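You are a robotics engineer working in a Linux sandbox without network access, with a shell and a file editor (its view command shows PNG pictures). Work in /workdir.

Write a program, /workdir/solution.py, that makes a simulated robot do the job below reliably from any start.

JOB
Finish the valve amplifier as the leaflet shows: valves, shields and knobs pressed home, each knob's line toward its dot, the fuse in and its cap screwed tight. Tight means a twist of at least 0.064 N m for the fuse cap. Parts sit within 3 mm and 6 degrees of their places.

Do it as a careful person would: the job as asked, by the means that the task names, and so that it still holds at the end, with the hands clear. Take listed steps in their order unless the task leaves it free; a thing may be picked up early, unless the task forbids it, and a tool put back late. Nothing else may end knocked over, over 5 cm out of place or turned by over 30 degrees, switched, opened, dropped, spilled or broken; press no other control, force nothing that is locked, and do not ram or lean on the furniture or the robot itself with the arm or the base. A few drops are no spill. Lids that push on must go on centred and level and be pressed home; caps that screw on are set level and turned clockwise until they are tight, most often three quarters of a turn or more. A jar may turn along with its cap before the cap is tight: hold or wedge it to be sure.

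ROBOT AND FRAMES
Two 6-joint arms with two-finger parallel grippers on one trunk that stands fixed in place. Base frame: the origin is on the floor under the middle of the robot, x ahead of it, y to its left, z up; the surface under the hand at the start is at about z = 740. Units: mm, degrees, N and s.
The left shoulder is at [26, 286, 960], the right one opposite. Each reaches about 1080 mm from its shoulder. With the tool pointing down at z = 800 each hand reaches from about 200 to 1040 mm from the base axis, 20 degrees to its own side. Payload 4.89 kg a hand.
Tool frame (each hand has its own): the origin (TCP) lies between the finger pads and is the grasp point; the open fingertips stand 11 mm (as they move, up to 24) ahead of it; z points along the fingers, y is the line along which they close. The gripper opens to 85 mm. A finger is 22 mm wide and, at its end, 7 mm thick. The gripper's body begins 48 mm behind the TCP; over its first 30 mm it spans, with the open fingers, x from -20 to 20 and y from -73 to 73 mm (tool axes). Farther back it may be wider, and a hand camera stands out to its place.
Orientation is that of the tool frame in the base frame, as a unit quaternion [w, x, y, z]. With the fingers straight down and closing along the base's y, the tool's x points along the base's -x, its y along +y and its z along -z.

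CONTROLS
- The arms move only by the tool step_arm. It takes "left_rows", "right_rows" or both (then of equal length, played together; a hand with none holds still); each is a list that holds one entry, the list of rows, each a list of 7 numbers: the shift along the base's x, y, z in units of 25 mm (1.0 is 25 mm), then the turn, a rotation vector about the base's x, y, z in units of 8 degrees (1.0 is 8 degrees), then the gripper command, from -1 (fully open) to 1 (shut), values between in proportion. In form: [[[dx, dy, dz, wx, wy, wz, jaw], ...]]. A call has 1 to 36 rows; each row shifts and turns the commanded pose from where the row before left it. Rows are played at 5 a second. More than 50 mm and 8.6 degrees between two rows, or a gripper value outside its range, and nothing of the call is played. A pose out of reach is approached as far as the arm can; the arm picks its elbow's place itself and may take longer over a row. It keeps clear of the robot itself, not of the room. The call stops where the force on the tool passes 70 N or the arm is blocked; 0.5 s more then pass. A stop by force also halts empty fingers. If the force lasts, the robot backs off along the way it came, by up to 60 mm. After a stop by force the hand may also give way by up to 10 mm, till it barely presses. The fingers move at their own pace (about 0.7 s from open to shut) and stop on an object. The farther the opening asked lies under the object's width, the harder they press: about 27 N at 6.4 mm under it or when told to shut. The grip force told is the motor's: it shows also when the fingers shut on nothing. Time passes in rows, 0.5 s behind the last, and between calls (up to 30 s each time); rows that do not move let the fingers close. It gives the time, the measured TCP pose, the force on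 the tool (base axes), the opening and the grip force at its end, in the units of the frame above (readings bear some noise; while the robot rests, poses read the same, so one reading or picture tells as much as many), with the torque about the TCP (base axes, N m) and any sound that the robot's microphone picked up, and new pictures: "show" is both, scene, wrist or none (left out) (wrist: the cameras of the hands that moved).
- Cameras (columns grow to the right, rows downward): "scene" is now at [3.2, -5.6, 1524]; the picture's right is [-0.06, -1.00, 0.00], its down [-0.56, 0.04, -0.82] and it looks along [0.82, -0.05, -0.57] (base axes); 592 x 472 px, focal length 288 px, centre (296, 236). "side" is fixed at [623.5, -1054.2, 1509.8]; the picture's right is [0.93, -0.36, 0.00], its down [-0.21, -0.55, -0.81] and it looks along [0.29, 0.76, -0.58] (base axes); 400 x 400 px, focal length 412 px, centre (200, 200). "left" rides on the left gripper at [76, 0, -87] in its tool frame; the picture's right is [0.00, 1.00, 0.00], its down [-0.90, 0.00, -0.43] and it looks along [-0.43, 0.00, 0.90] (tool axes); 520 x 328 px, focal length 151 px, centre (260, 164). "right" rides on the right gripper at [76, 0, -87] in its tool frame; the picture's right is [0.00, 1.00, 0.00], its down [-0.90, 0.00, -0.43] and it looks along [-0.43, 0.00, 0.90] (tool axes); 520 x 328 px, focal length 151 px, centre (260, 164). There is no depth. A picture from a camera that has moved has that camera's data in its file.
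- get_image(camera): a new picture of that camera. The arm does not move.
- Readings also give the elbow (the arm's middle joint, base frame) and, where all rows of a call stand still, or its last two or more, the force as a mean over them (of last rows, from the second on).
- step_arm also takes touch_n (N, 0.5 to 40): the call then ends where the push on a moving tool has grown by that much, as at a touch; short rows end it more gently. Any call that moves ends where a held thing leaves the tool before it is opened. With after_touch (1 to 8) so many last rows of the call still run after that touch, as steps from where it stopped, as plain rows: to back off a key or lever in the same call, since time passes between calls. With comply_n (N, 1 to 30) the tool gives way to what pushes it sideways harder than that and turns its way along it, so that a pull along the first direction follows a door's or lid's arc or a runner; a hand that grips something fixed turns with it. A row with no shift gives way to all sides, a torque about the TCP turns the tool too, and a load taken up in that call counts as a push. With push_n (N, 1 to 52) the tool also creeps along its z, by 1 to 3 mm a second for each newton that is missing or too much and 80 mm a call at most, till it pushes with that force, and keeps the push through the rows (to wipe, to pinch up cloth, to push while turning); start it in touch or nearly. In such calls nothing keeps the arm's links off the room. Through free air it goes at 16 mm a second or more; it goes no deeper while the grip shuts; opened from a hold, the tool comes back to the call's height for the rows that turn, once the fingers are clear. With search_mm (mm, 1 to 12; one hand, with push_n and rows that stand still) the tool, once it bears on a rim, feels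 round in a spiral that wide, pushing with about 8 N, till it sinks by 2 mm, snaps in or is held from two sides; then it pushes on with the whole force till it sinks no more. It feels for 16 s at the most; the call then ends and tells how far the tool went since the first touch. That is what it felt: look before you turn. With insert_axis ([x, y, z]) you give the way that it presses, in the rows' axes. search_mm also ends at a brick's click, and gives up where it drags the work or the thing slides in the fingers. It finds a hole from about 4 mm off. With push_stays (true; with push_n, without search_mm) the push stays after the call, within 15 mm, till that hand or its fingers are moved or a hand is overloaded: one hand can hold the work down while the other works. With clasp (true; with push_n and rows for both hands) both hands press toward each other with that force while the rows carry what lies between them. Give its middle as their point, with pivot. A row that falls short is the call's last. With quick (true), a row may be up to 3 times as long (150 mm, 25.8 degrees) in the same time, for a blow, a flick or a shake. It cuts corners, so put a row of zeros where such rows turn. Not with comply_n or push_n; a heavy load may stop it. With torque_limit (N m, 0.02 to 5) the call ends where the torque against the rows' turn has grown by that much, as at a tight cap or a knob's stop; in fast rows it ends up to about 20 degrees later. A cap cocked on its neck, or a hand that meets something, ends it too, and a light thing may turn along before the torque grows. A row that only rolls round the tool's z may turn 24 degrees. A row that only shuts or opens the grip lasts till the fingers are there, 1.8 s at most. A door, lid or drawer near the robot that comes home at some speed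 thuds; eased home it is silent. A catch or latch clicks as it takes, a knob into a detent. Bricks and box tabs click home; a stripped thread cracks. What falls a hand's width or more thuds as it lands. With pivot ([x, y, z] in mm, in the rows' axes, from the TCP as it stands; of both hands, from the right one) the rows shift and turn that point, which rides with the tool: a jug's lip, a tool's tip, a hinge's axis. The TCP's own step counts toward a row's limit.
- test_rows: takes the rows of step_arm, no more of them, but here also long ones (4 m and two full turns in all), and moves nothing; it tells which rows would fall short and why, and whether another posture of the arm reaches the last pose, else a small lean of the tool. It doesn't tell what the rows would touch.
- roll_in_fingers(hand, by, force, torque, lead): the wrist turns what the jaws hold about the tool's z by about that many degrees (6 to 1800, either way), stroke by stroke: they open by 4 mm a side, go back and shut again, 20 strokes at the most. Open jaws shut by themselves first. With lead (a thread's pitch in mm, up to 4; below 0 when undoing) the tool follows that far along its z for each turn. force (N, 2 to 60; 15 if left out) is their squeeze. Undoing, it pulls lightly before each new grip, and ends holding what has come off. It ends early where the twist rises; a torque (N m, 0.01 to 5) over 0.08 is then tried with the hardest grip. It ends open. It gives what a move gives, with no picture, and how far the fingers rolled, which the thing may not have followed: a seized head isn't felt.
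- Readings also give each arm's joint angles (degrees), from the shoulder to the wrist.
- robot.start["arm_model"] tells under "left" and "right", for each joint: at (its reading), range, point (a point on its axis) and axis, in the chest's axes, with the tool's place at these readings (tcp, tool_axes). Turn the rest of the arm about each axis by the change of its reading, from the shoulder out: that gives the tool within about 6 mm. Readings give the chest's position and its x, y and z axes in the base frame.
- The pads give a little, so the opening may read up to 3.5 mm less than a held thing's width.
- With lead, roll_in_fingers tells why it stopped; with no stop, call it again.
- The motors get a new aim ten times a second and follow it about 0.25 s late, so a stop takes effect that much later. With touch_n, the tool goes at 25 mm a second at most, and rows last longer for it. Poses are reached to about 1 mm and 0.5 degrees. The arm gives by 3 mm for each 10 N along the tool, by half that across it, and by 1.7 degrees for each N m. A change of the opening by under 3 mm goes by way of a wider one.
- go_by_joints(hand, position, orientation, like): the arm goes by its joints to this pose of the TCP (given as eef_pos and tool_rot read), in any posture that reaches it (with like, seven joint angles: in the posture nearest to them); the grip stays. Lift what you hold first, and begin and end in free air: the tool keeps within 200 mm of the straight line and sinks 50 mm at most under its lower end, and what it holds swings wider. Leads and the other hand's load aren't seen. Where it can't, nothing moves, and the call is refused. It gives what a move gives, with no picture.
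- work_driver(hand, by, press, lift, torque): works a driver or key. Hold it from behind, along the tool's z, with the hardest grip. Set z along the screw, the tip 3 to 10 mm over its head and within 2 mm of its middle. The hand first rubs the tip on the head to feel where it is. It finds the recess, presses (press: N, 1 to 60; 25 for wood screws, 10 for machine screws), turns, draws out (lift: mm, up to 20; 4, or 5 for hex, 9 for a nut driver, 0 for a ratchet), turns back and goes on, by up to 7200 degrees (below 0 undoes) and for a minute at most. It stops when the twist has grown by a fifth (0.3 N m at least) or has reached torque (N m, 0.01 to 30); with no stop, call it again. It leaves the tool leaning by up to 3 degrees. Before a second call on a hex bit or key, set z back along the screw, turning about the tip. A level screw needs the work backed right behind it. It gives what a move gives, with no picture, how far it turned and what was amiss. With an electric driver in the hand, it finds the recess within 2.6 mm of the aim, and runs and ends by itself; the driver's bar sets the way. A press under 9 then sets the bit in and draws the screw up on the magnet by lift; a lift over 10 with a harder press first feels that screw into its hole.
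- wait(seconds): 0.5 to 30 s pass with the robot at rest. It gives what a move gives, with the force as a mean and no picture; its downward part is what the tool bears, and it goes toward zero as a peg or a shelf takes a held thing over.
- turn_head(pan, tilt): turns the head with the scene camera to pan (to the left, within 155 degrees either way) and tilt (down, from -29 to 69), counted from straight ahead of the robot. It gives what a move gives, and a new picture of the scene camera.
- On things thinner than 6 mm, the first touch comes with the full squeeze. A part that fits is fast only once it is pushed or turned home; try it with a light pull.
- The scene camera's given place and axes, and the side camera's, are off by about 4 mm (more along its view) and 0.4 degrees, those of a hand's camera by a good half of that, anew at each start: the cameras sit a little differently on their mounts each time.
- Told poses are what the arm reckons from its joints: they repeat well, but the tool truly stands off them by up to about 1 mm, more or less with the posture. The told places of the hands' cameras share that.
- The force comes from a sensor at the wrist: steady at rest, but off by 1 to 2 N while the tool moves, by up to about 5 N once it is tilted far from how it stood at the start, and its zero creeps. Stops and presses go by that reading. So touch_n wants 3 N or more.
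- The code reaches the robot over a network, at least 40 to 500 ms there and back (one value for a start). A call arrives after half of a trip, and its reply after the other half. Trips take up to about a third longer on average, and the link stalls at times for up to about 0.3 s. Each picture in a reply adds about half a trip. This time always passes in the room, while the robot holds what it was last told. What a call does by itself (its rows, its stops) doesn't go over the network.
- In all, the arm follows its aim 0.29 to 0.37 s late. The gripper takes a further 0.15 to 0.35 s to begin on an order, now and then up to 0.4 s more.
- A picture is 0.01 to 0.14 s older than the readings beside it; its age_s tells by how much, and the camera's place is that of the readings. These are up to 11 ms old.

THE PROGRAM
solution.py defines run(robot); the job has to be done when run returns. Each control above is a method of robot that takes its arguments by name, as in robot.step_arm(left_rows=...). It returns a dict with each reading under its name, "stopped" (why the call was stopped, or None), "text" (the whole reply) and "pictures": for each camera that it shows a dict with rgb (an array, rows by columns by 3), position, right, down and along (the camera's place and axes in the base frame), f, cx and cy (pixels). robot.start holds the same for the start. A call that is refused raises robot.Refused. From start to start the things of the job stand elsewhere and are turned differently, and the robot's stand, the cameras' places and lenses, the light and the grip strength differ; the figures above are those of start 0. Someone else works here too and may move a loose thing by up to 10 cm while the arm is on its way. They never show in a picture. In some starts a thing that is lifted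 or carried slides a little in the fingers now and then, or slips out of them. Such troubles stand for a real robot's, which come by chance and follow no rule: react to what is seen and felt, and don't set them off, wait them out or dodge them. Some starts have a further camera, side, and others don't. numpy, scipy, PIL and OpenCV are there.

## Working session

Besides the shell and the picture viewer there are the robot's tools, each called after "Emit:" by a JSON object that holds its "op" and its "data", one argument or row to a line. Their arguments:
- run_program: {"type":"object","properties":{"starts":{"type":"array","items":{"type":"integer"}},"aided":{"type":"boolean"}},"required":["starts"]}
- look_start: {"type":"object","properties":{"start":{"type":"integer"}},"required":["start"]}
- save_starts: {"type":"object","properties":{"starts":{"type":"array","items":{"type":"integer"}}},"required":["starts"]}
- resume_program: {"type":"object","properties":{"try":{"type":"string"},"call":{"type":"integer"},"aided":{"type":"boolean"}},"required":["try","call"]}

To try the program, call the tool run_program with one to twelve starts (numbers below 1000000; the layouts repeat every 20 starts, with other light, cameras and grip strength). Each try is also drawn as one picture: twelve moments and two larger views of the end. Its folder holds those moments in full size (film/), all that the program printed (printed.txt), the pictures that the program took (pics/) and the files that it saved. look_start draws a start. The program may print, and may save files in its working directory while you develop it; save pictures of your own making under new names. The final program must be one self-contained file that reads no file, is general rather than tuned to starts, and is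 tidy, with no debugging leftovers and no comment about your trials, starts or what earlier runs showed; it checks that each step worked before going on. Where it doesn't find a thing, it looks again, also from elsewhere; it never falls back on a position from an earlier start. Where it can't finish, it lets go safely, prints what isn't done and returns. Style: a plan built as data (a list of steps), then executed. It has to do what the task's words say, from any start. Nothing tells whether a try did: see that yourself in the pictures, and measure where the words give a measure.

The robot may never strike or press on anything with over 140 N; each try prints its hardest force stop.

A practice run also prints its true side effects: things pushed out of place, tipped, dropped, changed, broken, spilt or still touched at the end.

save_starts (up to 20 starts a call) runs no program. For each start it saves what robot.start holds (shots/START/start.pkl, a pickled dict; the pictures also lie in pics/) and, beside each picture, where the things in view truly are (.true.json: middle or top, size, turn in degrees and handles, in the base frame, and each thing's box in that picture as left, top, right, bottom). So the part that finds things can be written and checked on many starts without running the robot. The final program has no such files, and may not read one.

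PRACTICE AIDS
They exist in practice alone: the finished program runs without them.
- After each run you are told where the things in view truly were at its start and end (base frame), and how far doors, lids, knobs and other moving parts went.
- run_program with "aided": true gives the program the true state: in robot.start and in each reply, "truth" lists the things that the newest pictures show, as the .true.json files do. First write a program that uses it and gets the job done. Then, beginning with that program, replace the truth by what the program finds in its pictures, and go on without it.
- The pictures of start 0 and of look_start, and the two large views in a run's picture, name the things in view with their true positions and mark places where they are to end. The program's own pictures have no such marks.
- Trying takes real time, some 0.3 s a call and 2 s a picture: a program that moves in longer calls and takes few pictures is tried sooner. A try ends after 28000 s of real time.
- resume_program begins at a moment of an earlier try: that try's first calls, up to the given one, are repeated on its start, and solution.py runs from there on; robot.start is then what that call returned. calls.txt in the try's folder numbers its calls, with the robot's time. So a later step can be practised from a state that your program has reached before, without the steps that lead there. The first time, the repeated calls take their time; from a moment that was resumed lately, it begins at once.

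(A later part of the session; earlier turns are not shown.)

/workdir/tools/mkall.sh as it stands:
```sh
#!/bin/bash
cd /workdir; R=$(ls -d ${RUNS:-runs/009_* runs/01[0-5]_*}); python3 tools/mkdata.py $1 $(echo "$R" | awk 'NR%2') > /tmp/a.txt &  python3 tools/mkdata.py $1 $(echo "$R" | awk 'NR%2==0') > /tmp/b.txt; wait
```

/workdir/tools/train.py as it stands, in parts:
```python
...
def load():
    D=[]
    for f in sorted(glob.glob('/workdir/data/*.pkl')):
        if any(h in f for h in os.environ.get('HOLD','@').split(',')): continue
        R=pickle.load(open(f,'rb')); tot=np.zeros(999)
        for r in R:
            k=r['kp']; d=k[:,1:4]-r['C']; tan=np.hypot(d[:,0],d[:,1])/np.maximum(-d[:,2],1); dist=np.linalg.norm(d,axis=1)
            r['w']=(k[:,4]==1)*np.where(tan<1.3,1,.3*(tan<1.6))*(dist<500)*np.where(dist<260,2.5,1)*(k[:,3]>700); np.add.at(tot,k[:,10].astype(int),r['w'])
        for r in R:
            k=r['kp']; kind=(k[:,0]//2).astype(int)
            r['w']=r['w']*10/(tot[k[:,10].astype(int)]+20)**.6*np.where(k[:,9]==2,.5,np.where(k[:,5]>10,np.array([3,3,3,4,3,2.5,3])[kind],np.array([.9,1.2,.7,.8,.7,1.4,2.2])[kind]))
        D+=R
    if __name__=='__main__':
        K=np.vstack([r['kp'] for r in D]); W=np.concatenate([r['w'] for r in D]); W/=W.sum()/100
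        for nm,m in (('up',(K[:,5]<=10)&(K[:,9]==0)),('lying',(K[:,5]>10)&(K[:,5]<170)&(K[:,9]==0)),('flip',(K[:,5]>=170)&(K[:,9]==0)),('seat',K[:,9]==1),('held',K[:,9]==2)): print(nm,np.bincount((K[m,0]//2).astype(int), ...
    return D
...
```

Emit:
{"op": "run_program", "data": {
  "starts": [81,83,84,89,91,93,95,96,97,98,99,86],
  "aided": true
}}

```text
start 81: the program ran to its end; ended at 933 s after 311 calls; force stops 0; side effects: none; picture: runs/016_start81/film.png
truly, at the start (base frame, mm): power valve middle [494.0, 398.0, 761.0], turned -87.0 degrees; power valve middle [514.0, 324.0, 790.0], turned -99.0 degrees; rectifier valve middle [577.0, 451.0, 789.0], turned 77.0 degrees; small valve middle [635.0, 375.0, 788.0], turned -90.0 degrees; small valve middle [700.0, 375.0, 788.0], turned -90.0 degrees; small valve middle [765.0, 375.0, 788.0], turned -90.0 degrees; valve shield middle [537.0, -55.0, 781.0], turned 177.0 degrees; valve shield middle [788.0, -160.0, 781.0], turned 19.0 degrees; valve shield middle [599.0, -131.0, 781.0], turned 53.0 degrees; fuse cap middle [584.0, -307.0, 761.0], turned 13.0 degrees; control knob middle [654.0, -270.0, 758.0], turned -74.0 degrees; control knob middle [540.0, -116.0, 758.0], turned 166.0 degrees; control knob middle [804.0, 100.0, 758.0], turned 88.0 degrees; control knob middle [791.0, -12.0, 758.0], turned 113.0 degrees; valve rack middle [685.0, 345.0, 757.0], turned -90.0 degrees; amplifier chassis middle [660.0, 80.0, 800.0], turned -90.0 degrees
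truly, at the end (base frame, mm): power valve middle [719.0, 79.0, 845.0], turned 21.0 degrees; power valve middle [718.0, 142.0, 844.0], turned -174.0 degrees; rectifier valve middle [718.0, 18.0, 834.0], turned -13.0 degrees; valve shield middle [652.0, 195.0, 829.0], turned 169.0 degrees; valve shield middle [652.0, 135.0, 829.0], turned 57.0 degrees; valve shield middle [652.0, 75.0, 829.0], turned 33.0 degrees; fuse cap middle [652.0, -5.0, 817.0], turned 16.0 degrees; control knob middle [596.0, 135.0, 806.0], turned -89.0 degrees; control knob middle [596.0, 200.0, 806.0], turned -91.0 degrees; control knob middle [596.0, 70.0, 806.0], turned -91.0 degrees; control knob middle [596.0, 5.0, 806.0], turned -88.0 degrees
The amplifier is finished.
t 933 calls 311 pics 146 real 1611

start 83: the program ran to its end; ended at 1123 s after 378 calls; force stops 0; side effects: none; picture: runs/016_start83/film.png
truly, at the start (base frame, mm): power valve middle [975.0, 177.0, 755.0], turned -95.0 degrees; power valve middle [931.0, 211.0, 761.0], turned 110.0 degrees; rectifier valve middle [563.0, 97.0, 780.0], turned 55.0 degrees; small valve middle [685.0, 225.0, 788.0], turned -90.0 degrees; small valve middle [750.0, 225.0, 788.0], turned -90.0 degrees; small valve middle [815.0, 225.0, 788.0], turned -90.0 degrees; valve shield middle [613.0, -369.0, 781.0], turned 60.0 degrees; valve shield middle [722.0, -415.0, 781.0], turned 132.0 degrees; valve shield middle [866.0, -245.0, 781.0], turned -179.0 degrees; fuse cap middle [558.0, -107.0, 752.0], turned 19.0 degrees; control knob middle [840.0, -25.0, 758.0], turned -112.0 degrees; control knob middle [847.0, -160.0, 758.0], turned -167.0 degrees; control knob middle [547.0, -157.0, 752.0],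 turned -91.0 degrees; control knob middle [860.0, -346.0, 758.0], turned -62.0 degrees; valve rack middle [735.0, 195.0, 757.0], turned -90.0 degrees; amplifier chassis middle [710.0, -70.0, 800.0], turned -90.0 degrees
truly, at the end (base frame, mm): power valve middle [768.0, -70.0, 844.0], turned -71.0 degrees; power valve middle [768.0, -8.0, 844.0], turned -53.0 degrees; rectifier valve middle [768.0, -132.0, 834.0], turned 100.0 degrees; small valve middle [702.0, -16.0, 823.0], turned -120.0 degrees; small valve middle [702.0, 45.0, 823.0], turned -90.0 degrees; valve shield middle [702.0, -15.0, 829.0], turned 120.0 degrees; valve shield middle [702.0, 45.0, 829.0], turned 147.0 degrees; valve shield middle [702.0, -75.0, 829.0], turned -133.0 degrees; fuse cap middle [702.0, -155.0, 817.0], turned -24.0 degrees; control knob middle [646.0, 50.0, 806.0], turned -90.0 degrees; control knob middle [646.0, -80.0, 806.0], turned -93.0 degrees; control knob middle [646.0, -145.0, 806.0], turned -88.0 degrees; control knob middle [646.0, -15.0, 806.0], turned -89.0 degrees
The amplifier is finished.
t 1122 calls 378 pics 178 real 1865

start 84: the program ran to its end; ended at 765 s after 274 calls; force stops 0; side effects: none; picture: runs/016_start84/film.png
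truly, at the start (base frame, mm): power valve middle [770.0, 209.0, 798.0], turned 101.0 degrees; power valve middle [891.0, 44.0, 799.0], turned -9.0 degrees; rectifier valve middle [568.0, 268.0, 755.0], turned 84.0 degrees; small valve middle [735.0, 325.0, 788.0], turned -90.0 degrees; small valve middle [800.0, 325.0, 788.0], turned -90.0 degrees; small valve middle [865.0, 325.0, 788.0], turned -90.0 degrees; valve shield middle [916.0, 119.0, 781.0], turned 148.0 degrees; valve shield middle [945.0, -211.0, 781.0], turned -21.0 degrees; valve shield middle [571.0, -222.0, 754.0], turned -89.0 degrees; fuse cap middle [790.0, -349.0, 761.0], turned 10.0 degrees; control knob middle [699.0, -333.0, 758.0], turned -84.0 degrees; control knob middle [916.0, -264.0, 758.0], turned 62.0 degrees; control knob middle [822.0, -234.0, 758.0], turned 87.0 degrees; control knob middle [658.0, -400.0, 755.0], turned -170.0 degrees; valve rack middle [785.0, 295.0, 757.0], turned -90.0 degrees; amplifier chassis middle [760.0, 30.0, 800.0], turned -90.0 degrees
truly, at the end (base frame, mm): power valve middle [770.0, 209.0, 798.0], turned 101.0 degrees; power valve middle [818.0, 92.0, 844.0], turned -53.0 degrees; rectifier valve middle [568.0, 268.0, 755.0], turned 84.0 degrees; small valve middle [735.0, 325.0, 788.0], turned -90.0 degrees; small valve middle [800.0, 325.0, 788.0], turned -90.0 degrees; small valve middle [865.0, 325.0, 788.0], turned -90.0 degrees; valve shield middle [916.0, 119.0, 781.0], turned 148.0 degrees; valve shield middle [945.0, -211.0, 781.0], turned -21.0 degrees; valve shield middle [571.0, -222.0, 754.0], turned -89.0 degrees; fuse cap middle [790.0, -349.0, 761.0], turned 10.0 degrees; control knob middle [699.0, -333.0, 758.0], turned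 -84.0 degrees; control knob middle [916.0, -264.0, 758.0], turned 62.0 degrees; control knob middle [658.0, -400.0, 755.0], turned -170.0 degrees
Couldn't fit the right power valve: no power valve can be gripped.
Couldn't fit the right power valve: no power valve can be gripped.
Couldn't fit the right power valve: no power valve can be gripped.
Couldn't fit the right power valve: no power valve can be gripped.
Couldn't fit the right power valve: no power valve can be gripped.
Not done: fit the right power valve; fit the rectifier; fit the valve V1; fit the valve V2; fit the valve V3; fit the shield V1; fit the shield V2; fit the shield V3; fit the fuse; fit the fuse cap; screw the fuse cap tight; fit the gain knob; turn the gain knob to its dot; fit the bass knob; turn the bass knob to its dot; fit the treble knob; turn the treble knob to its dot; fit the level knob; turn the level knob to its dot; take the hands clear
t 765 calls 274 pics 246 real 1189

start 89: the program ran to its end; ended at 1095 s after 429 calls; force stops 0; side effects: none; picture: runs/016_start89/film.png
truly, at the start (base frame, mm): power valve middle [608.0, 169.0, 790.0], turned -33.0 degrees; power valve middle [690.0, 418.0, 799.0], turned -169.0 degrees; rectifier valve middle [924.0, 280.0, 789.0], turned 30.0 degrees; small valve middle [735.0, 375.0, 788.0], turned -90.0 degrees; small valve middle [800.0, 375.0, 788.0], turned -90.0 degrees; small valve middle [865.0, 375.0, 788.0], turned -90.0 degrees; valve shield middle [843.0, -228.0, 781.0], turned -115.0 degrees; valve shield middle [755.0, -357.0, 754.0], turned 2.0 degrees; valve shield middle [862.0, -393.0, 772.0], turned 142.0 degrees; fuse cap middle [637.0, -211.0, 761.0], turned -2.0 degrees; control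 knob middle [773.0, -240.0, 758.0], turned -54.0 degrees; control knob middle [817.0, -127.0, 758.0], turned -141.0 degrees; control knob middle [899.0, 134.0, 758.0], turned 59.0 degrees; control knob middle [812.0, -291.0, 758.0], turned 51.0 degrees; valve rack middle [785.0, 345.0, 757.0], turned -90.0 degrees; amplifier chassis middle [760.0, 80.0, 800.0], turned -90.0 degrees
truly, at the end (base frame, mm): power valve middle [819.0, 80.0, 844.0], turned -77.0 degrees; power valve middle [818.0, 142.0, 844.0], turned 116.0 degrees; rectifier valve middle [818.0, 18.0, 834.0], turned -45.0 degrees; valve shield middle [752.0, 195.0, 829.0], turned -114.0 degrees; valve shield middle [752.0, 75.0, 829.0], turned -90.0 degrees; valve shield middle [752.0, 135.0, 829.0], turned -158.0 degrees; fuse cap middle [752.0, -5.0, 821.0], turned 8.0 degrees; control knob middle [773.0, -240.0, 758.0], turned -54.0 degrees; control knob middle [817.0, -127.0, 758.0], turned -141.0 degrees; control knob middle [899.0, 134.0, 758.0], turned 59.0 degrees; control knob middle [812.0, -291.0, 758.0], turned 51.0 degrees
Couldn't fit the rectifier: the left arm didn't get through (it fell short).
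Couldn't fit the fuse cap: the fuse cap isn't in its place.
Couldn't fit the fuse cap: no fuse cap was found.
Couldn't fit the fuse cap: no fuse cap was found.
Couldn't fit the fuse cap: no fuse cap was found.
Couldn't fit the fuse cap: no fuse cap was found.
Not done: fit the fuse cap; screw the fuse cap tight; fit the gain knob; turn the gain knob to its dot; fit the bass knob; turn the bass knob to its dot; fit the treble knob; turn the treble knob to its dot; fit the level knob; turn the level knob to its dot; take the hands clear
t 1095 calls 429 pics 323 real 1801

start 91: the program ran to its end; ended at 975 s after 349 calls; force stops 0; side effects: none; picture: runs/016_start91/film.png
truly, at the start (base frame, mm): power valve middle [741.0, 55.0, 799.0], turned -178.0 degrees; power valve middle [797.0, 284.0, 799.0], turned 83.0 degrees; rectifier valve middle [681.0, 327.0, 789.0], turned 103.0 degrees; small valve middle [585.0, 275.0, 788.0], turned -90.0 degrees; small valve middle [650.0, 275.0, 788.0], turned -90.0 degrees; small valve middle [715.0, 275.0, 788.0], turned -90.0 degrees; valve shield middle [618.0, -374.0, 781.0], turned 169.0 degrees; valve shield middle [734.0, -460.0, 754.0], turned -178.0 degrees; valve shield middle [492.0, -301.0, 781.0], turned -116.0 degrees; fuse cap middle [755.0, -119.0, 761.0], turned -158.0 degrees; control knob middle [552.0, -319.0, 758.0], turned 158.0 degrees; control knob middle [499.0, -232.0, 758.0], turned 9.0 degrees; control knob middle [383.0, -123.0, 749.0], turned 102.0 degrees; control knob middle [835.0, -286.0, 752.0], turned 52.0 degrees; valve rack middle [635.0, 245.0, 757.0], turned -90.0 degrees; amplifier chassis middle [610.0, -20.0, 800.0], turned -90.0 degrees
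truly, at the end (base frame, mm): power valve middle [668.0, 42.0, 844.0], turned 123.0 degrees; power valve middle [668.0, -20.0, 844.0], turned 23.0 degrees; rectifier valve middle [668.0, -82.0, 834.0], turned 27.0 degrees; small valve middle [602.0, 35.0, 823.0], turned -120.0 degrees; small valve middle [602.0, 95.0, 823.0], turned -90.0 degrees; valve shield middle [602.0, 35.0, 829.0], turned -123.0 degrees; valve shield middle [602.0, -25.0, 829.0], turned -58.0 degrees; valve shield middle [602.0, 95.0, 829.0], turned -108.0 degrees; fuse cap middle [602.0, -105.0, 817.0], turned 175.0 degrees; control knob middle [546.0, 100.0, 806.0], turned -92.0 degrees; control knob middle [546.0, 35.0, 806.0], turned -90.0 degrees; control knob middle [546.0, -30.0, 806.0], turned -90.0 degrees; control knob middle [546.0, -95.0, 806.0], turned -90.0 degrees
The amplifier is finished.
t 975 calls 349 pics 163 real 1654

start 93: the program ran to its end; ended at 901 s after 317 calls; force stops 0; side effects: none; picture: runs/016_start93/film.png
truly, at the start (base frame, mm): power valve middle [843.0, 7.0, 799.0], turned -79.0 degrees; power valve middle [676.0, 419.0, 799.0], turned -171.0 degrees; rectifier valve middle [857.0, 120.0, 789.0], turned -103.0 degrees; small valve middle [685.0, 325.0, 788.0], turned -90.0 degrees; small valve middle [750.0, 325.0, 788.0], turned -90.0 degrees; small valve middle [815.0, 325.0, 788.0], turned -90.0 degrees; valve shield middle [882.0, -201.0, 781.0], turned -117.0 degrees; valve shield middle [941.0, -295.0, 755.0], turned -90.0 degrees; valve shield middle [895.0, -264.0, 781.0], turned -36.0 degrees; fuse cap middle [817.0, -362.0, 761.0], turned -170.0 degrees; control knob middle [629.0, -330.0, 758.0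], turned 176.0 degrees; control knob middle [518.0, -297.0, 749.0], turned 28.0 degrees; control knob middle [537.0, -95.0, 749.0], turned -74.0 degrees; control knob middle [635.0, -259.0, 758.0], turned 146.0 degrees; valve rack middle [735.0, 295.0, 757.0], turned -90.0 degrees; amplifier chassis middle [710.0, 30.0, 800.0], turned -90.0 degrees
truly, at the end (base frame, mm): power valve middle [768.0, 30.0, 844.0], turned -123.0 degrees; power valve middle [768.0, 92.0, 844.0], turned 99.0 degrees; rectifier valve middle [768.0, -32.0, 834.0], turned -148.0 degrees; small valve middle [702.0, 145.0, 823.0], turned -90.0 degrees; valve shield middle [702.0, 85.0, 829.0], turned -11.0 degrees; valve shield middle [702.0, 25.0, 829.0], turned -170.0 degrees; valve shield middle [702.0, 145.0, 829.0], turned -6.0 degrees; fuse cap middle [702.0, -55.0, 817.0], turned -164.0 degrees; control knob middle [646.0, 85.0, 806.0], turned -91.0 degrees; control knob middle [646.0, -45.0, 806.0], turned -89.0 degrees; control knob middle [646.0, 150.0, 806.0], turned -90.0 degrees; control knob middle [646.0, 20.0, 806.0], turned -91.0 degrees
The amplifier is finished.
t 901 calls 317 pics 145 real 1503

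start 95: the program ran to its end; ended at 967 s after 328 calls; force stops 0; side effects: none; picture: runs/016_start95/film.png
truly, at the start (base frame, mm): power valve middle [712.0, 442.0, 799.0], turned 118.0 degrees; power valve middle [543.0, 321.0, 799.0], turned 84.0 degrees; rectifier valve middle [848.0, 340.0, 789.0], turned 120.0 degrees; small valve middle [635.0, 375.0, 788.0], turned -90.0 degrees; small valve middle [700.0, 375.0, 788.0], turned -90.0 degrees; small valve middle [765.0, 375.0, 788.0], turned -90.0 degrees; valve shield middle [729.0, -138.0, 781.0], turned -63.0 degrees; valve shield middle [716.0, -247.0, 781.0], turned 172.0 degrees; valve shield middle [480.0, -167.0, 755.0], turned -92.0 degrees; fuse cap middle [558.0, -275.0, 761.0], turned 153.0 degrees; control knob middle [773.0, -258.0, 758.0], turned 174.0 degrees; control knob middle [793.0, 43.0, 758.0], turned 134.0 degrees; control knob middle [487.0, -76.0, 749.0], turned 55.0 degrees; control knob middle [732.0, -358.0, 749.0], turned 2.0 degrees; valve rack middle [685.0, 345.0, 757.0], turned -90.0 degrees; amplifier chassis middle [660.0, 80.0, 800.0], turned -90.0 degrees
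truly, at the end (base frame, mm): power valve middle [718.0, 142.0, 844.0], turned 28.0 degrees; power valve middle [718.0, 80.0, 844.0], turned 24.0 degrees; rectifier valve middle [718.0, 18.0, 834.0], turned 45.0 degrees; small valve middle [652.0, 75.0, 823.0], turned -133.0 degrees; small valve middle [652.0, 195.0, 823.0], turned -90.0 degrees; valve shield middle [652.0, 195.0, 829.0], turned -17.0 degrees; valve shield middle [652.0, 135.0, 829.0], turned -144.0 degrees; valve shield middle [652.0, 75.0, 829.0], turned -105.0 degrees; fuse cap middle [652.0, -5.0, 817.0], turned 155.0 degrees; control knob middle [596.0, 200.0, 806.0], turned -90.0 degrees; control knob middle [596.0, 5.0, 806.0], turned -89.0 degrees; control knob middle [596.0, 70.0, 806.0], turned -89.0 degrees; control knob middle [596.0, 135.0, 806.0], turned -91.0 degrees
Couldn't fit the shield V1: the valve shield slipped out of the fingers.
The amplifier is finished.
t 967 calls 328 pics 165 real 1647

start 96: the program ran to its end; ended at 1029 s after 353 calls; force stops 0; side effects: none; picture: runs/016_start96/film.png
truly, at the start (base frame, mm): power valve middle [505.0, 89.0, 755.0], turned 93.0 degrees; power valve middle [561.0, 199.0, 790.0], turned -92.0 degrees; rectifier valve middle [611.0, 331.0, 789.0], turned 116.0 degrees; small valve middle [685.0, 275.0, 788.0], turned -90.0 degrees; small valve middle [750.0, 275.0, 788.0], turned -90.0 degrees; small valve middle [815.0, 275.0, 788.0], turned -90.0 degrees; valve shield middle [608.0, -293.0, 781.0], turned 158.0 degrees; valve shield middle [759.0, -223.0, 781.0], turned 33.0 degrees; valve shield middle [690.0, -223.0, 781.0], turned 28.0 degrees; fuse cap middle [757.0, -377.0, 761.0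], turned -90.0 degrees; control knob middle [547.0, -149.0, 752.0], turned -120.0 degrees; control knob middle [902.0, -379.0, 758.0], turned 132.0 degrees; control knob middle [840.0, -207.0, 758.0], turned -67.0 degrees; control knob middle [712.0, -446.0, 752.0], turned 176.0 degrees; amplifier chassis middle [710.0, -20.0, 800.0], turned -90.0 degrees; valve rack middle [735.0, 245.0, 757.0], turned -90.0 degrees
truly, at the end (base frame, mm): amplifier fuse middle [702.0, -105.0, 809.0], turned -105.0 degrees; power valve middle [768.0, -20.0, 844.0], turned 64.0 degrees; power valve middle [769.0, 42.0, 844.0], turned -152.0 degrees; rectifier valve middle [768.0, -82.0, 834.0], turned 41.0 degrees; valve shield middle [702.0, 95.0, 829.0], turned 158.0 degrees; valve shield middle [702.0, -25.0, 829.0], turned -11.0 degrees; valve shield middle [702.0, 35.0, 829.0], turned -1.0 degrees; fuse cap middle [702.0, -105.0, 817.0], turned -74.0 degrees; control knob middle [646.0, -30.0, 806.0], turned -91.0 degrees; control knob middle [646.0, 35.0, 806.0], turned -92.0 degrees; control knob middle [646.0, 100.0, 806.0], turned -89.0 degrees; control knob middle [646.0, -95.0, 806.0], turned -89.0 degrees
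The amplifier is finished.
t 1028 calls 353 pics 167 real 1701

start 97: the program ran to its end; ended at 882 s after 293 calls; force stops 0; side effects: none; picture: runs/016_start97/film.png
truly, at the start (base frame, mm): power valve middle [852.0, 172.0, 799.0], turned -79.0 degrees; power valve middle [848.0, 40.0, 799.0], turned 75.0 degrees; rectifier valve middle [882.0, 407.0, 789.0], turned 142.0 degrees; small valve middle [685.0, 375.0, 788.0], turned -90.0 degrees; small valve middle [750.0, 375.0, 788.0], turned -90.0 degrees; small valve middle [815.0, 375.0, 788.0], turned -90.0 degrees; valve shield middle [862.0, -133.0, 781.0], turned 167.0 degrees; valve shield middle [677.0, -357.0, 755.0], turned -159.0 degrees; valve shield middle [654.0, -278.0, 781.0], turned -36.0 degrees; fuse cap middle [749.0, -390.0, 752.0], turned 14.0 degrees; control knob middle [624.0, -195.0, 758.0], turned -108.0 degrees; control knob middle [844.0, -216.0, 758.0], turned 140.0 degrees; control knob middle [862.0, -360.0, 749.0], turned -71.0 degrees; control knob middle [582.0, 62.0, 758.0], turned 72.0 degrees; amplifier chassis middle [710.0, 80.0, 800.0], turned -90.0 degrees; valve rack middle [735.0, 345.0, 757.0], turned -90.0 degrees
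truly, at the end (base frame, mm): power valve middle [768.0, 142.0, 844.0], turned -139.0 degrees; power valve middle [768.0, 80.0, 844.0], turned 30.0 degrees; rectifier valve middle [768.0, 18.0, 834.0], turned 52.0 degrees; valve shield middle [702.0, 195.0, 829.0], turned 152.0 degrees; valve shield middle [702.0, 75.0, 829.0], turned 16.0 degrees; valve shield middle [702.0, 135.0, 829.0], turned 2.0 degrees; fuse cap middle [702.0, -5.0, 817.0], turned 32.0 degrees; control knob middle [646.0, 200.0, 806.0], turned -91.0 degrees; control knob middle [646.0, 70.0, 806.0], turned -91.0 degrees; control knob middle [646.0, 135.0, 806.0], turned -89.0 degrees; control knob middle [646.0, 5.0, 806.0], turned -90.0 degrees
The amplifier is finished.
t 882 calls 293 pics 136 real 1579

start 98: the program ran to its end; ended at 1271 s after 434 calls; force stops 0; side effects: none; picture: runs/016_start98/film.png
truly, at the start (base frame, mm): power valve middle [748.0, 116.0, 764.0], turned -4.0 degrees; power valve middle [820.0, 341.0, 761.0], turned 140.0 degrees; rectifier valve middle [881.0, 223.0, 755.0], turned 89.0 degrees; small valve middle [585.0, 275.0, 788.0], turned -90.0 degrees; small valve middle [650.0, 275.0, 788.0], turned -90.0 degrees; small valve middle [715.0, 275.0, 788.0], turned -90.0 degrees; valve shield middle [476.0, -230.0, 781.0], turned 35.0 degrees; valve shield middle [654.0, -227.0, 781.0], turned -178.0 degrees; valve shield middle [748.0, -344.0, 781.0], turned 45.0 degrees; fuse cap middle [559.0, -326.0, 761.0], turned -148.0 degrees; control knob middle [541.0, -405.0, 758.0], turned -127.0 degrees; control knob middle [545.0, -249.0, 758.0], turned -130.0 degrees; control knob middle [788.0, -428.0, 755.0],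 turned -17.0 degrees; control knob middle [624.0, -461.0, 749.0], turned -57.0 degrees; valve rack middle [635.0, 245.0, 757.0], turned -90.0 degrees; amplifier chassis middle [610.0, -20.0, 800.0], turned -90.0 degrees
truly, at the end (base frame, mm): amplifier fuse middle [602.0, -105.0, 809.0], turned -105.0 degrees; power valve middle [668.0, -20.0, 844.0], turned 107.0 degrees; power valve middle [668.0, 42.0, 844.0], turned 57.0 degrees; rectifier valve middle [668.0, -82.0, 834.0], turned 106.0 degrees; small valve middle [602.0, 35.0, 823.0], turned -120.0 degrees; small valve middle [602.0, 95.0, 823.0], turned -81.0 degrees; valve shield middle [602.0, 95.0, 829.0], turned 42.0 degrees; valve shield middle [602.0, -25.0, 829.0], turned 152.0 degrees; valve shield middle [602.0, 35.0, 829.0], turned 90.0 degrees; fuse cap middle [602.0, -105.0, 817.0], turned -146.0 degrees; control knob middle [546.0, 35.0, 806.0], turned -91.0 degrees; control knob middle [546.0, 100.0, 806.0], turned -91.0 degrees; control knob middle [546.0, -95.0, 806.0], turned -89.0 degrees; control knob middle [546.0, -30.0, 806.0], turned -89.0 degrees
Couldn't fit the rectifier: the left arm didn't get through (it fell short).
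The amplifier is finished.
t 1271 calls 434 pics 222 real 2082

start 99: the program ran to its end; ended at 1331 s after 431 calls; force stops 0; side effects: none; picture: runs/016_start99/film.png
truly, at the start (base frame, mm): power valve middle [840.0, 217.0, 799.0], turned -177.0 degrees; power valve middle [639.0, 450.0, 764.0], turned 3.0 degrees; rectifier valve middle [877.0, 281.0, 789.0], turned -105.0 degrees; small valve middle [685.0, 374.0, 788.0], turned -90.0 degrees; small valve middle [750.0, 374.0, 788.0], turned -89.0 degrees; small valve middle [815.0, 375.0, 788.0], turned -89.0 degrees; valve shield middle [616.0, -255.0, 781.0], turned -53.0 degrees; valve shield middle [954.0, -230.0, 754.0], turned 92.0 degrees; valve shield middle [778.0, -259.0, 781.0], turned -66.0 degrees; fuse cap middle [652.0, -146.0, 761.0], turned -107.0 degrees; control knob middle [524.0, 143.0, 749.0], turned -134.0 degrees; control knob middle [852.0, -122.0, 758.0], turned -97.0 degrees; control knob middle [934.0, -165.0, 752.0], turned -102.0 degrees; control knob middle [840.0, -356.0, 749.0], turned 87.0 degrees; valve rack middle [735.0, 344.0, 757.0], turned -89.0 degrees; amplifier chassis middle [710.0, 80.0, 800.0], turned -90.0 degrees
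truly, at the end (base frame, mm): power valve middle [768.0, 142.0, 844.0], turned 115.0 degrees; power valve middle [768.0, 80.0, 844.0], turned 177.0 degrees; rectifier valve middle [768.0, 18.0, 834.0], turned -177.0 degrees; valve shield middle [702.0, 195.0, 829.0], turned -17.0 degrees; valve shield middle [702.0, 75.0, 829.0], turned 137.0 degrees; valve shield middle [702.0, 135.0, 829.0], turned -22.0 degrees; fuse cap middle [702.0, -5.0, 817.0], turned -133.0 degrees; control knob middle [646.0, 200.0, 806.0], turned -90.0 degrees; control knob middle [646.0, 135.0, 806.0], turned -90.0 degrees; control knob middle [646.0, 5.0, 806.0], turned -89.0 degrees; control knob middle [646.0, 70.0, 806.0], turned -91.0 degrees
Couldn't fit the shield V1: the valve shield slipped out of the fingers.
Couldn't fit the level knob: the control knob slipped out of the fingers.
The amplifier is finished.
t 1331 calls 431 pics 231 real 2108

start 86: the program ran to its end; ended at 915 s after 326 calls; force stops 0; side effects: none; picture: runs/016_start86/film.png
truly, at the start (base frame, mm): power valve middle [645.0, -267.0, 799.0], turned 57.0 degrees; power valve middle [589.0, -218.0, 799.0], turned -73.0 degrees; rectifier valve middle [798.0, -236.0, 789.0], turned 168.0 degrees; small valve middle [765.0, -175.0, 788.0], turned 90.0 degrees; small valve middle [700.0, -175.0, 788.0], turned 90.0 degrees; small valve middle [635.0, -175.0, 788.0], turned 90.0 degrees; valve shield middle [717.0, 603.0, 772.0], turned 161.0 degrees; valve shield middle [822.0, 514.0, 781.0], turned -172.0 degrees; valve shield middle [592.0, 281.0, 781.0], turned 42.0 degrees; fuse cap middle [796.0, 351.0, 761.0], turned 140.0 degrees; control knob middle [576.0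, 511.0, 758.0], turned -113.0 degrees; control knob middle [605.0, 150.0, 758.0], turned -102.0 degrees; control knob middle [668.0, 492.0, 758.0], turned -176.0 degrees; control knob middle [546.0, 425.0, 758.0], turned 167.0 degrees; amplifier leaflet middle [434.0, 137.0, 873.0], turned 90.0 degrees; valve rack middle [715.0, -145.0, 757.0], turned 90.0 degrees
truly, at the end (base frame, mm): power valve middle [682.0, 120.0, 844.0], turned 118.0 degrees; power valve middle [682.0, 58.0, 844.0], turned 0.0 degrees; rectifier valve middle [682.0, 182.0, 834.0], turned -115.0 degrees; valve shield middle [748.0, 125.0, 829.0], turned 180.0 degrees; valve shield middle [748.0, 5.0, 829.0], turned 167.0 degrees; valve shield middle [748.0, 65.0, 829.0], turned -2.0 degrees; fuse cap middle [748.0, 205.0, 817.0], turned 129.0 degrees; control knob middle [804.0, 65.0, 806.0], turned 90.0 degrees; control knob middle [804.0, 130.0, 806.0], turned 90.0 degrees; control knob middle [804.0, 0.0, 806.0], turned 92.0 degrees; control knob middle [804.0, 195.0, 806.0], turned 90.0 degrees
Couldn't fit the fuse: the fuse slipped out of the fingers.
The amplifier is finished.
t 915 calls 326 pics 158 real 1656
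```

```bash
cd /workdir; export OPENBLAS_NUM_THREADS=1; RUNS="runs/016_*" tools/mkall.sh votes; cat /tmp/a.txt /tmp/b.txt | cut -c1-150; sed -i 's/np.array(\[3,3,3,4,3,2.5,3\])/np.array([3,3.5,3.5,4,2.2,4,5])/; s/np.array(\[.9,1.2,.7,.8,.7,1.4,2.2\])\[kind\]/np.array([.9,1.2,.6,.6,.5,1.2,1.8])[kind]*np.where(k[:,9]==1,1.5,1)/' tools/train.py; HOLD=start53,start79 nohup python3 tools/train.py nets/v5.pkl 80000 nets/v4.pkl 0.004 > nets/v5.log 2>&1 &
sleep 1; cd /workdir; grep -n -E "power valve|RAISED" runs/016_start84/notes.txt | cut -c1-250 | head -24
```

```text
016_start81 146 kp 1496 1053 0 {'table': 1, 'held': 14, 'placed': 1}
016_start84 246 kp 2595 1249 0 {'table': 4, 'held': 1}
016_start89 323 kp 2830 2222 0 {'table': 1, 'held': 11, 'placed': 1}
016_start93 145 kp 1325 847 0 {'table': 1, 'held': 15, 'placed': 1}
016_start96 167 kp 1524 1124 0 {'table': 3, 'held': 15, 'placed': 1}
016_start98 222 kp 1837 1076 0 {'table+v': 1, 'table': 3, 'held': 15, 'placed+v': 1, 'placed': 1, '?+v': 1}
016_start83 178 kp 1689 1199 0 {'table': 2, 'table+v': 1, 'placed': 1, 'held': 15, 'placed+v': 1}
016_start86 158 kp 1476 915 0 {'held': 15}
016_start91 163 kp 1448 970 0 {'table': 2, 'held': 15, 'placed': 1}
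016_start95 165 kp 1641 1061 0 {'table': 1, 'held': 15}
016_start97 136 kp 1354 785 0 {'table': 1, 'held': 15}
016_start99 231 kp 1980 1402 0 {'table': 3, 'held': 15, 'placed': 2, 'rolled+v': 1}
5:38 102 inspect -> power valve True trust 0.6 err [ 0.2 -2.3 -3.3] tilt 19/24
8:48 132 survey -> 15 [('valve shield', [572.0, -221.0, 753.0], 90, np.float64(0.59)), ('power valve', [770.0, 207.0, 795.0], 19, np.float64(0.55)), ('control knob', [658.0, -399.0, 754.0], 25, np.float64(0.53)), ('rectifier valve', [567.0, 269.0, 75
9:50 150 inspect -> power valve True trust 0.8 err [-0.4  1.2 -1.6] tilt 0/0
10:50 150 pick_up left power valve [890.6  45.2 797.4] tilt 0.0 pitch 15.0 cost 5.1 left power valve
19:64 187 inspect -> power valve False trust 0.6 err [ 0.2 -2.3 -3.3] tilt 19/24
24:95 276 inspect -> power valve False trust 0.6 err [ 2.1 -1.5 -4.3] tilt 20/24
26:103 302 inspect -> power valve False trust 0.6 err [-27.2  54.6 -15.2] tilt 77/0
27:103 302 survey -> 15 [('valve shield', [572.0, -221.0, 753.0], 90, np.float64(0.6)), ('power valve', [771.0, 206.0, 793.0], 20, np.float64(0.59)), ('control knob', [658.0, -399.0, 753.0], 23, np.float64(0.56)), ('rectifier valve', [567.0, 269.0, 7
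28:106 313 inspect -> power valve False trust 0.6 err [ 0.7 -3.  -5.4] tilt 20/24
34:145 418 inspect -> power valve False trust 0.6 err [-27.3  55.3 -15.3] tilt 76/0
35:148 427 inspect -> power valve False trust 0.5 err [ 0.8 -0.9 -4.4] tilt 21/24
36:148 427 survey -> 15 [('valve shield', [572.0, -221.0, 753.0], 91, np.float64(0.64)), ('control knob', [659.0, -399.0, 753.0], 21, np.float64(0.62)), ('power valve', [790.0, 147.0, 829.0], 76, np.float64(0.58)), ('fuse', [690.0, 295.0, 768.0], 16,
41:181 508 inspect -> power valve False trust 0.6 err [-28.1  55.4 -14.5] tilt 76/0
42:184 517 inspect -> power valve False trust 0.5 err [ 0.4 -0.1 -3.6] tilt 22/24
44:189 528 survey -> 15 [('valve shield', [572.0, -221.0, 753.0], 90, np.float64(0.65)), ('control knob', [659.0, -399.0, 752.0], 25, np.float64(0.54)), ('power valve', [790.0, 147.0, 829.0], 77, np.float64(0.52)), ('rectifier valve', [567.0, 269.0, 
49:223 618 inspect -> power valve False trust 0.5 err [ 0.1 -1.1 -2.4] tilt 20/24
50:225 623 inspect -> power valve False trust 0.5 err [-28.1  55.4 -14.6] tilt 77/0
53:232 645 survey -> 15 [('control knob', [658.0, -399.0, 753.0], 23, np.float64(0.63)), ('valve shield', [572.0, -221.0, 753.0], 90, np.float64(0.63)), ('rectifier valve', [567.0, 268.0, 754.0], 91, np.float64(0.41)), ('power valve', [788.0, 139.0, 
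59:273 760 inspect -> power valve False trust 0.5 err [ 0.6 -2.6 -1.8] tilt 21/24
60:273 760 survey -> 15 [('valve shield', [572.0, -221.0, 753.0], 90, np.float64(0.64)), ('control knob', [659.0, -398.0, 754.0], 25, np.float64(0.62)), ('power valve', [790.0, 147.0, 827.0], 74, np.float64(0.58)), ('fuse', [689.0, 295.0, 768.0], 15,
```

```bash
cd /workdir && grep -h -B8 -A3 "fell short" runs/016_start89/notes.txt runs/016_start98/notes.txt | cut -c1-220; grep -h -B8 -A1 "confirm RAISED" runs/016_start89/notes.txt | cut -c1-200; cat runs/016*/notes.txt | grep -B12 "confirm evidence" | grep -E "pick_up (left|right)|confirm evidence" | awk '/pick_up/{k=$5" "$6} /confirm/{a[k]=a[k]" "$5} END{for(k in a) print k, a[k]}' | cut -c1-200
```

```text
72 192 refit_chassis -> share 0.9 [759.2  79.7 793.6] -89.9
75 213     step_arm ['the left tool went since the first touch: [0.3, 0.0, -4.3]']
75 213 press -> False foot [62.2 58.4  1.5]
77 217 let_go ->
77 217 confirm evidence 1.9 err [-0.7 -0.2 -2.4] tilt 0/0
77 217 press_top
80 224     step_arm ["stopped in row 16 (left hand): the force on the tool changed by as much as was asked; the commanded pose now lies on the row's line, as far along as t"]
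81 226     step_arm ['heard: snap']
82 227 press_top RAISED Trouble("the left arm didn't get through (it fell short)")
82 227 insert RAISED Trouble("the left arm didn't get through (it fell short)")
82 227 free_hands
100 260 refit_chassis -> share 0.9 [759.3  80.7 793.5] -89.9
105 280 inspect -> valve shield True trust 0.6 err [-0.2  0.7 -0.7] tilt 91/90
--
139 427 let_go ->
144 442 inspect -> rectifier valve True trust 0.4 err [-0.2  1.9 -0.2] tilt 91/91
144 442 pick_up left rectifier valve [389.8  79.9 754.8] tilt 91.4 pitch 60.0 cost 9.8 [389.9  19.8 739.1]
145 448 close_on err [ 0.   1.8 -0.2] tilt 91/91 open 44
149 457 close_on -> True 29.6
150 459 pick_up -> True 29.6
151 463     step_arm ["left hand out of reach, approached as far as the arm can: row 19 (row 19: the arm would meet the robot's body; short by 8.0 mm and 0.0 degrees)"]
152 464     step_arm ["left hand out of reach, approached as far as the arm can: row 2 (row 2: the arm would meet the robot's body; short by 4.0 mm and 0.0 degrees)"]
154 468 let_go RAISED Trouble("the left arm didn't get through (it fell short)")
154 468 set_down RAISED Trouble("the left arm didn't get through (it fell short)")
154 468 free_hands
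172 504 refit_chassis -> share 0.8 [609.6 -20.1 792.9] -90.0
177 523 inspect -> control knob True trust 0.5 err [ 0.4 -1.5 -2.3] tilt 20/34
254 654 close_on -> True 22.9
255 656 pick_up -> True 22.9
256 659 refit_chassis -> share 1.0 [759.4  80.7 793.5] -89.9
259 681     step_arm ['the right tool went since the first touch: [0.1, 0.2, -0.2]']
259 681 press -> False foot [85.5 -8.9 13.5]
261 684 let_go ->
261 684 confirm evidence 0.1 err [-0.5  0.7 -0. ] tilt 0/0
263 692 refit_chassis -> share 1.0 [759.3  80.6 793.9] -90.0
263 692 confirm RAISED Trouble("the fuse cap isn't in its place")
263 692 insert RAISED Trouble("the fuse cap isn't in its place")
valve shield  1.5 1.1 1.0 1.5 1.0 0.7 1.4 1.4 0.8 1.5 1.4 1.2 1.6 1.4 1.1 1.5 0.8 1.1 1.5 1.3 1.1 1.6 1.0 0.9 1.6 0.9 1.2 1.6 1.1 1.2 1.6 1.2 0.7
small valve  0.6 0.8 0.9 0.5 0.8 0.7 0.8 0.7 0.6 0.7 1.1 1.0 0.6 0.9 0.8 0.7 1.0 1.0 1.2 0.8 0.7 0.6 0.8 1.0 0.7 0.9 0.9 0.5 0.9 0.8 0.7 0.7 0.9
fuse [686.9  0.5
fuse [538.7  0.7
fuse [638.1  0.6
rectifier valve  1.6 1.0 1.3 1.9 1.6 1.7 1.5 1.8 1.8 1.5 1.8
fuse [639.1  0.7
fuse [638.6  0.6
power valve  1.6 0.9 1.6 1.8 1.3 1.4 1.5 1.5 1.5 1.5 1.5 1.5 1.5 1.5 1.7 1.4 1.7 1.5 1.9 1.6 1.6 1.7 1.6
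fuse [639.2  0.8
fuse [538.1  0.7
fuse [638.8  0.8
fuse cap  0.1 0.2 0.0 0.1 0.2 0.1 0.3 0.4 0.2 0.4 0.4
fuse [587.5  0.8
fuse [  0.0
control knob  1.3 1.3 1.5 1.5 1.4 1.2 1.4 1.0 1.4 1.4 1.4 1.5 1.6 1.4 1.2 1.6 1.5 1.2 1.5 1.4 1.4 1.5 1.5 1.4 1.4 1.5 1.3 1.4 1.5 1.4 1.4 1.5 1.5 1.6 1.4 1.4 1.5 1.3 1.2 1.5
fuse [587.7  0.3
```

```bash
cd /workdir && tail -5 nets/v5.log; ps aux | grep train.py | head -3; wc -l src/*.py
```

```text
seat [3.4 2.1 1.3 1.7 1.7 1.2 0.8]
held [0.2 0.1 0.3 0.3 0.3 0.1 0.1]
10017 122046
20 rel 0.251 2s
250 rel 0.291 19s
agent     6481  0.0  0.0   4324  2656 ?        S    20:04   0:00 grep train.py
   138 src/10_geometry.py
   212 src/20_kit.py
   172 src/30_arm.py
   147 src/40_view.py
   108 src/45_network.py
   166 src/48_parts.py
    96 src/50_travel.py
   223 src/60_grips.py
   172 src/70_setup.py
   228 src/80_work.py
    54 src/90_plan.py
   757 src/99_weights.py
  2473 total
```

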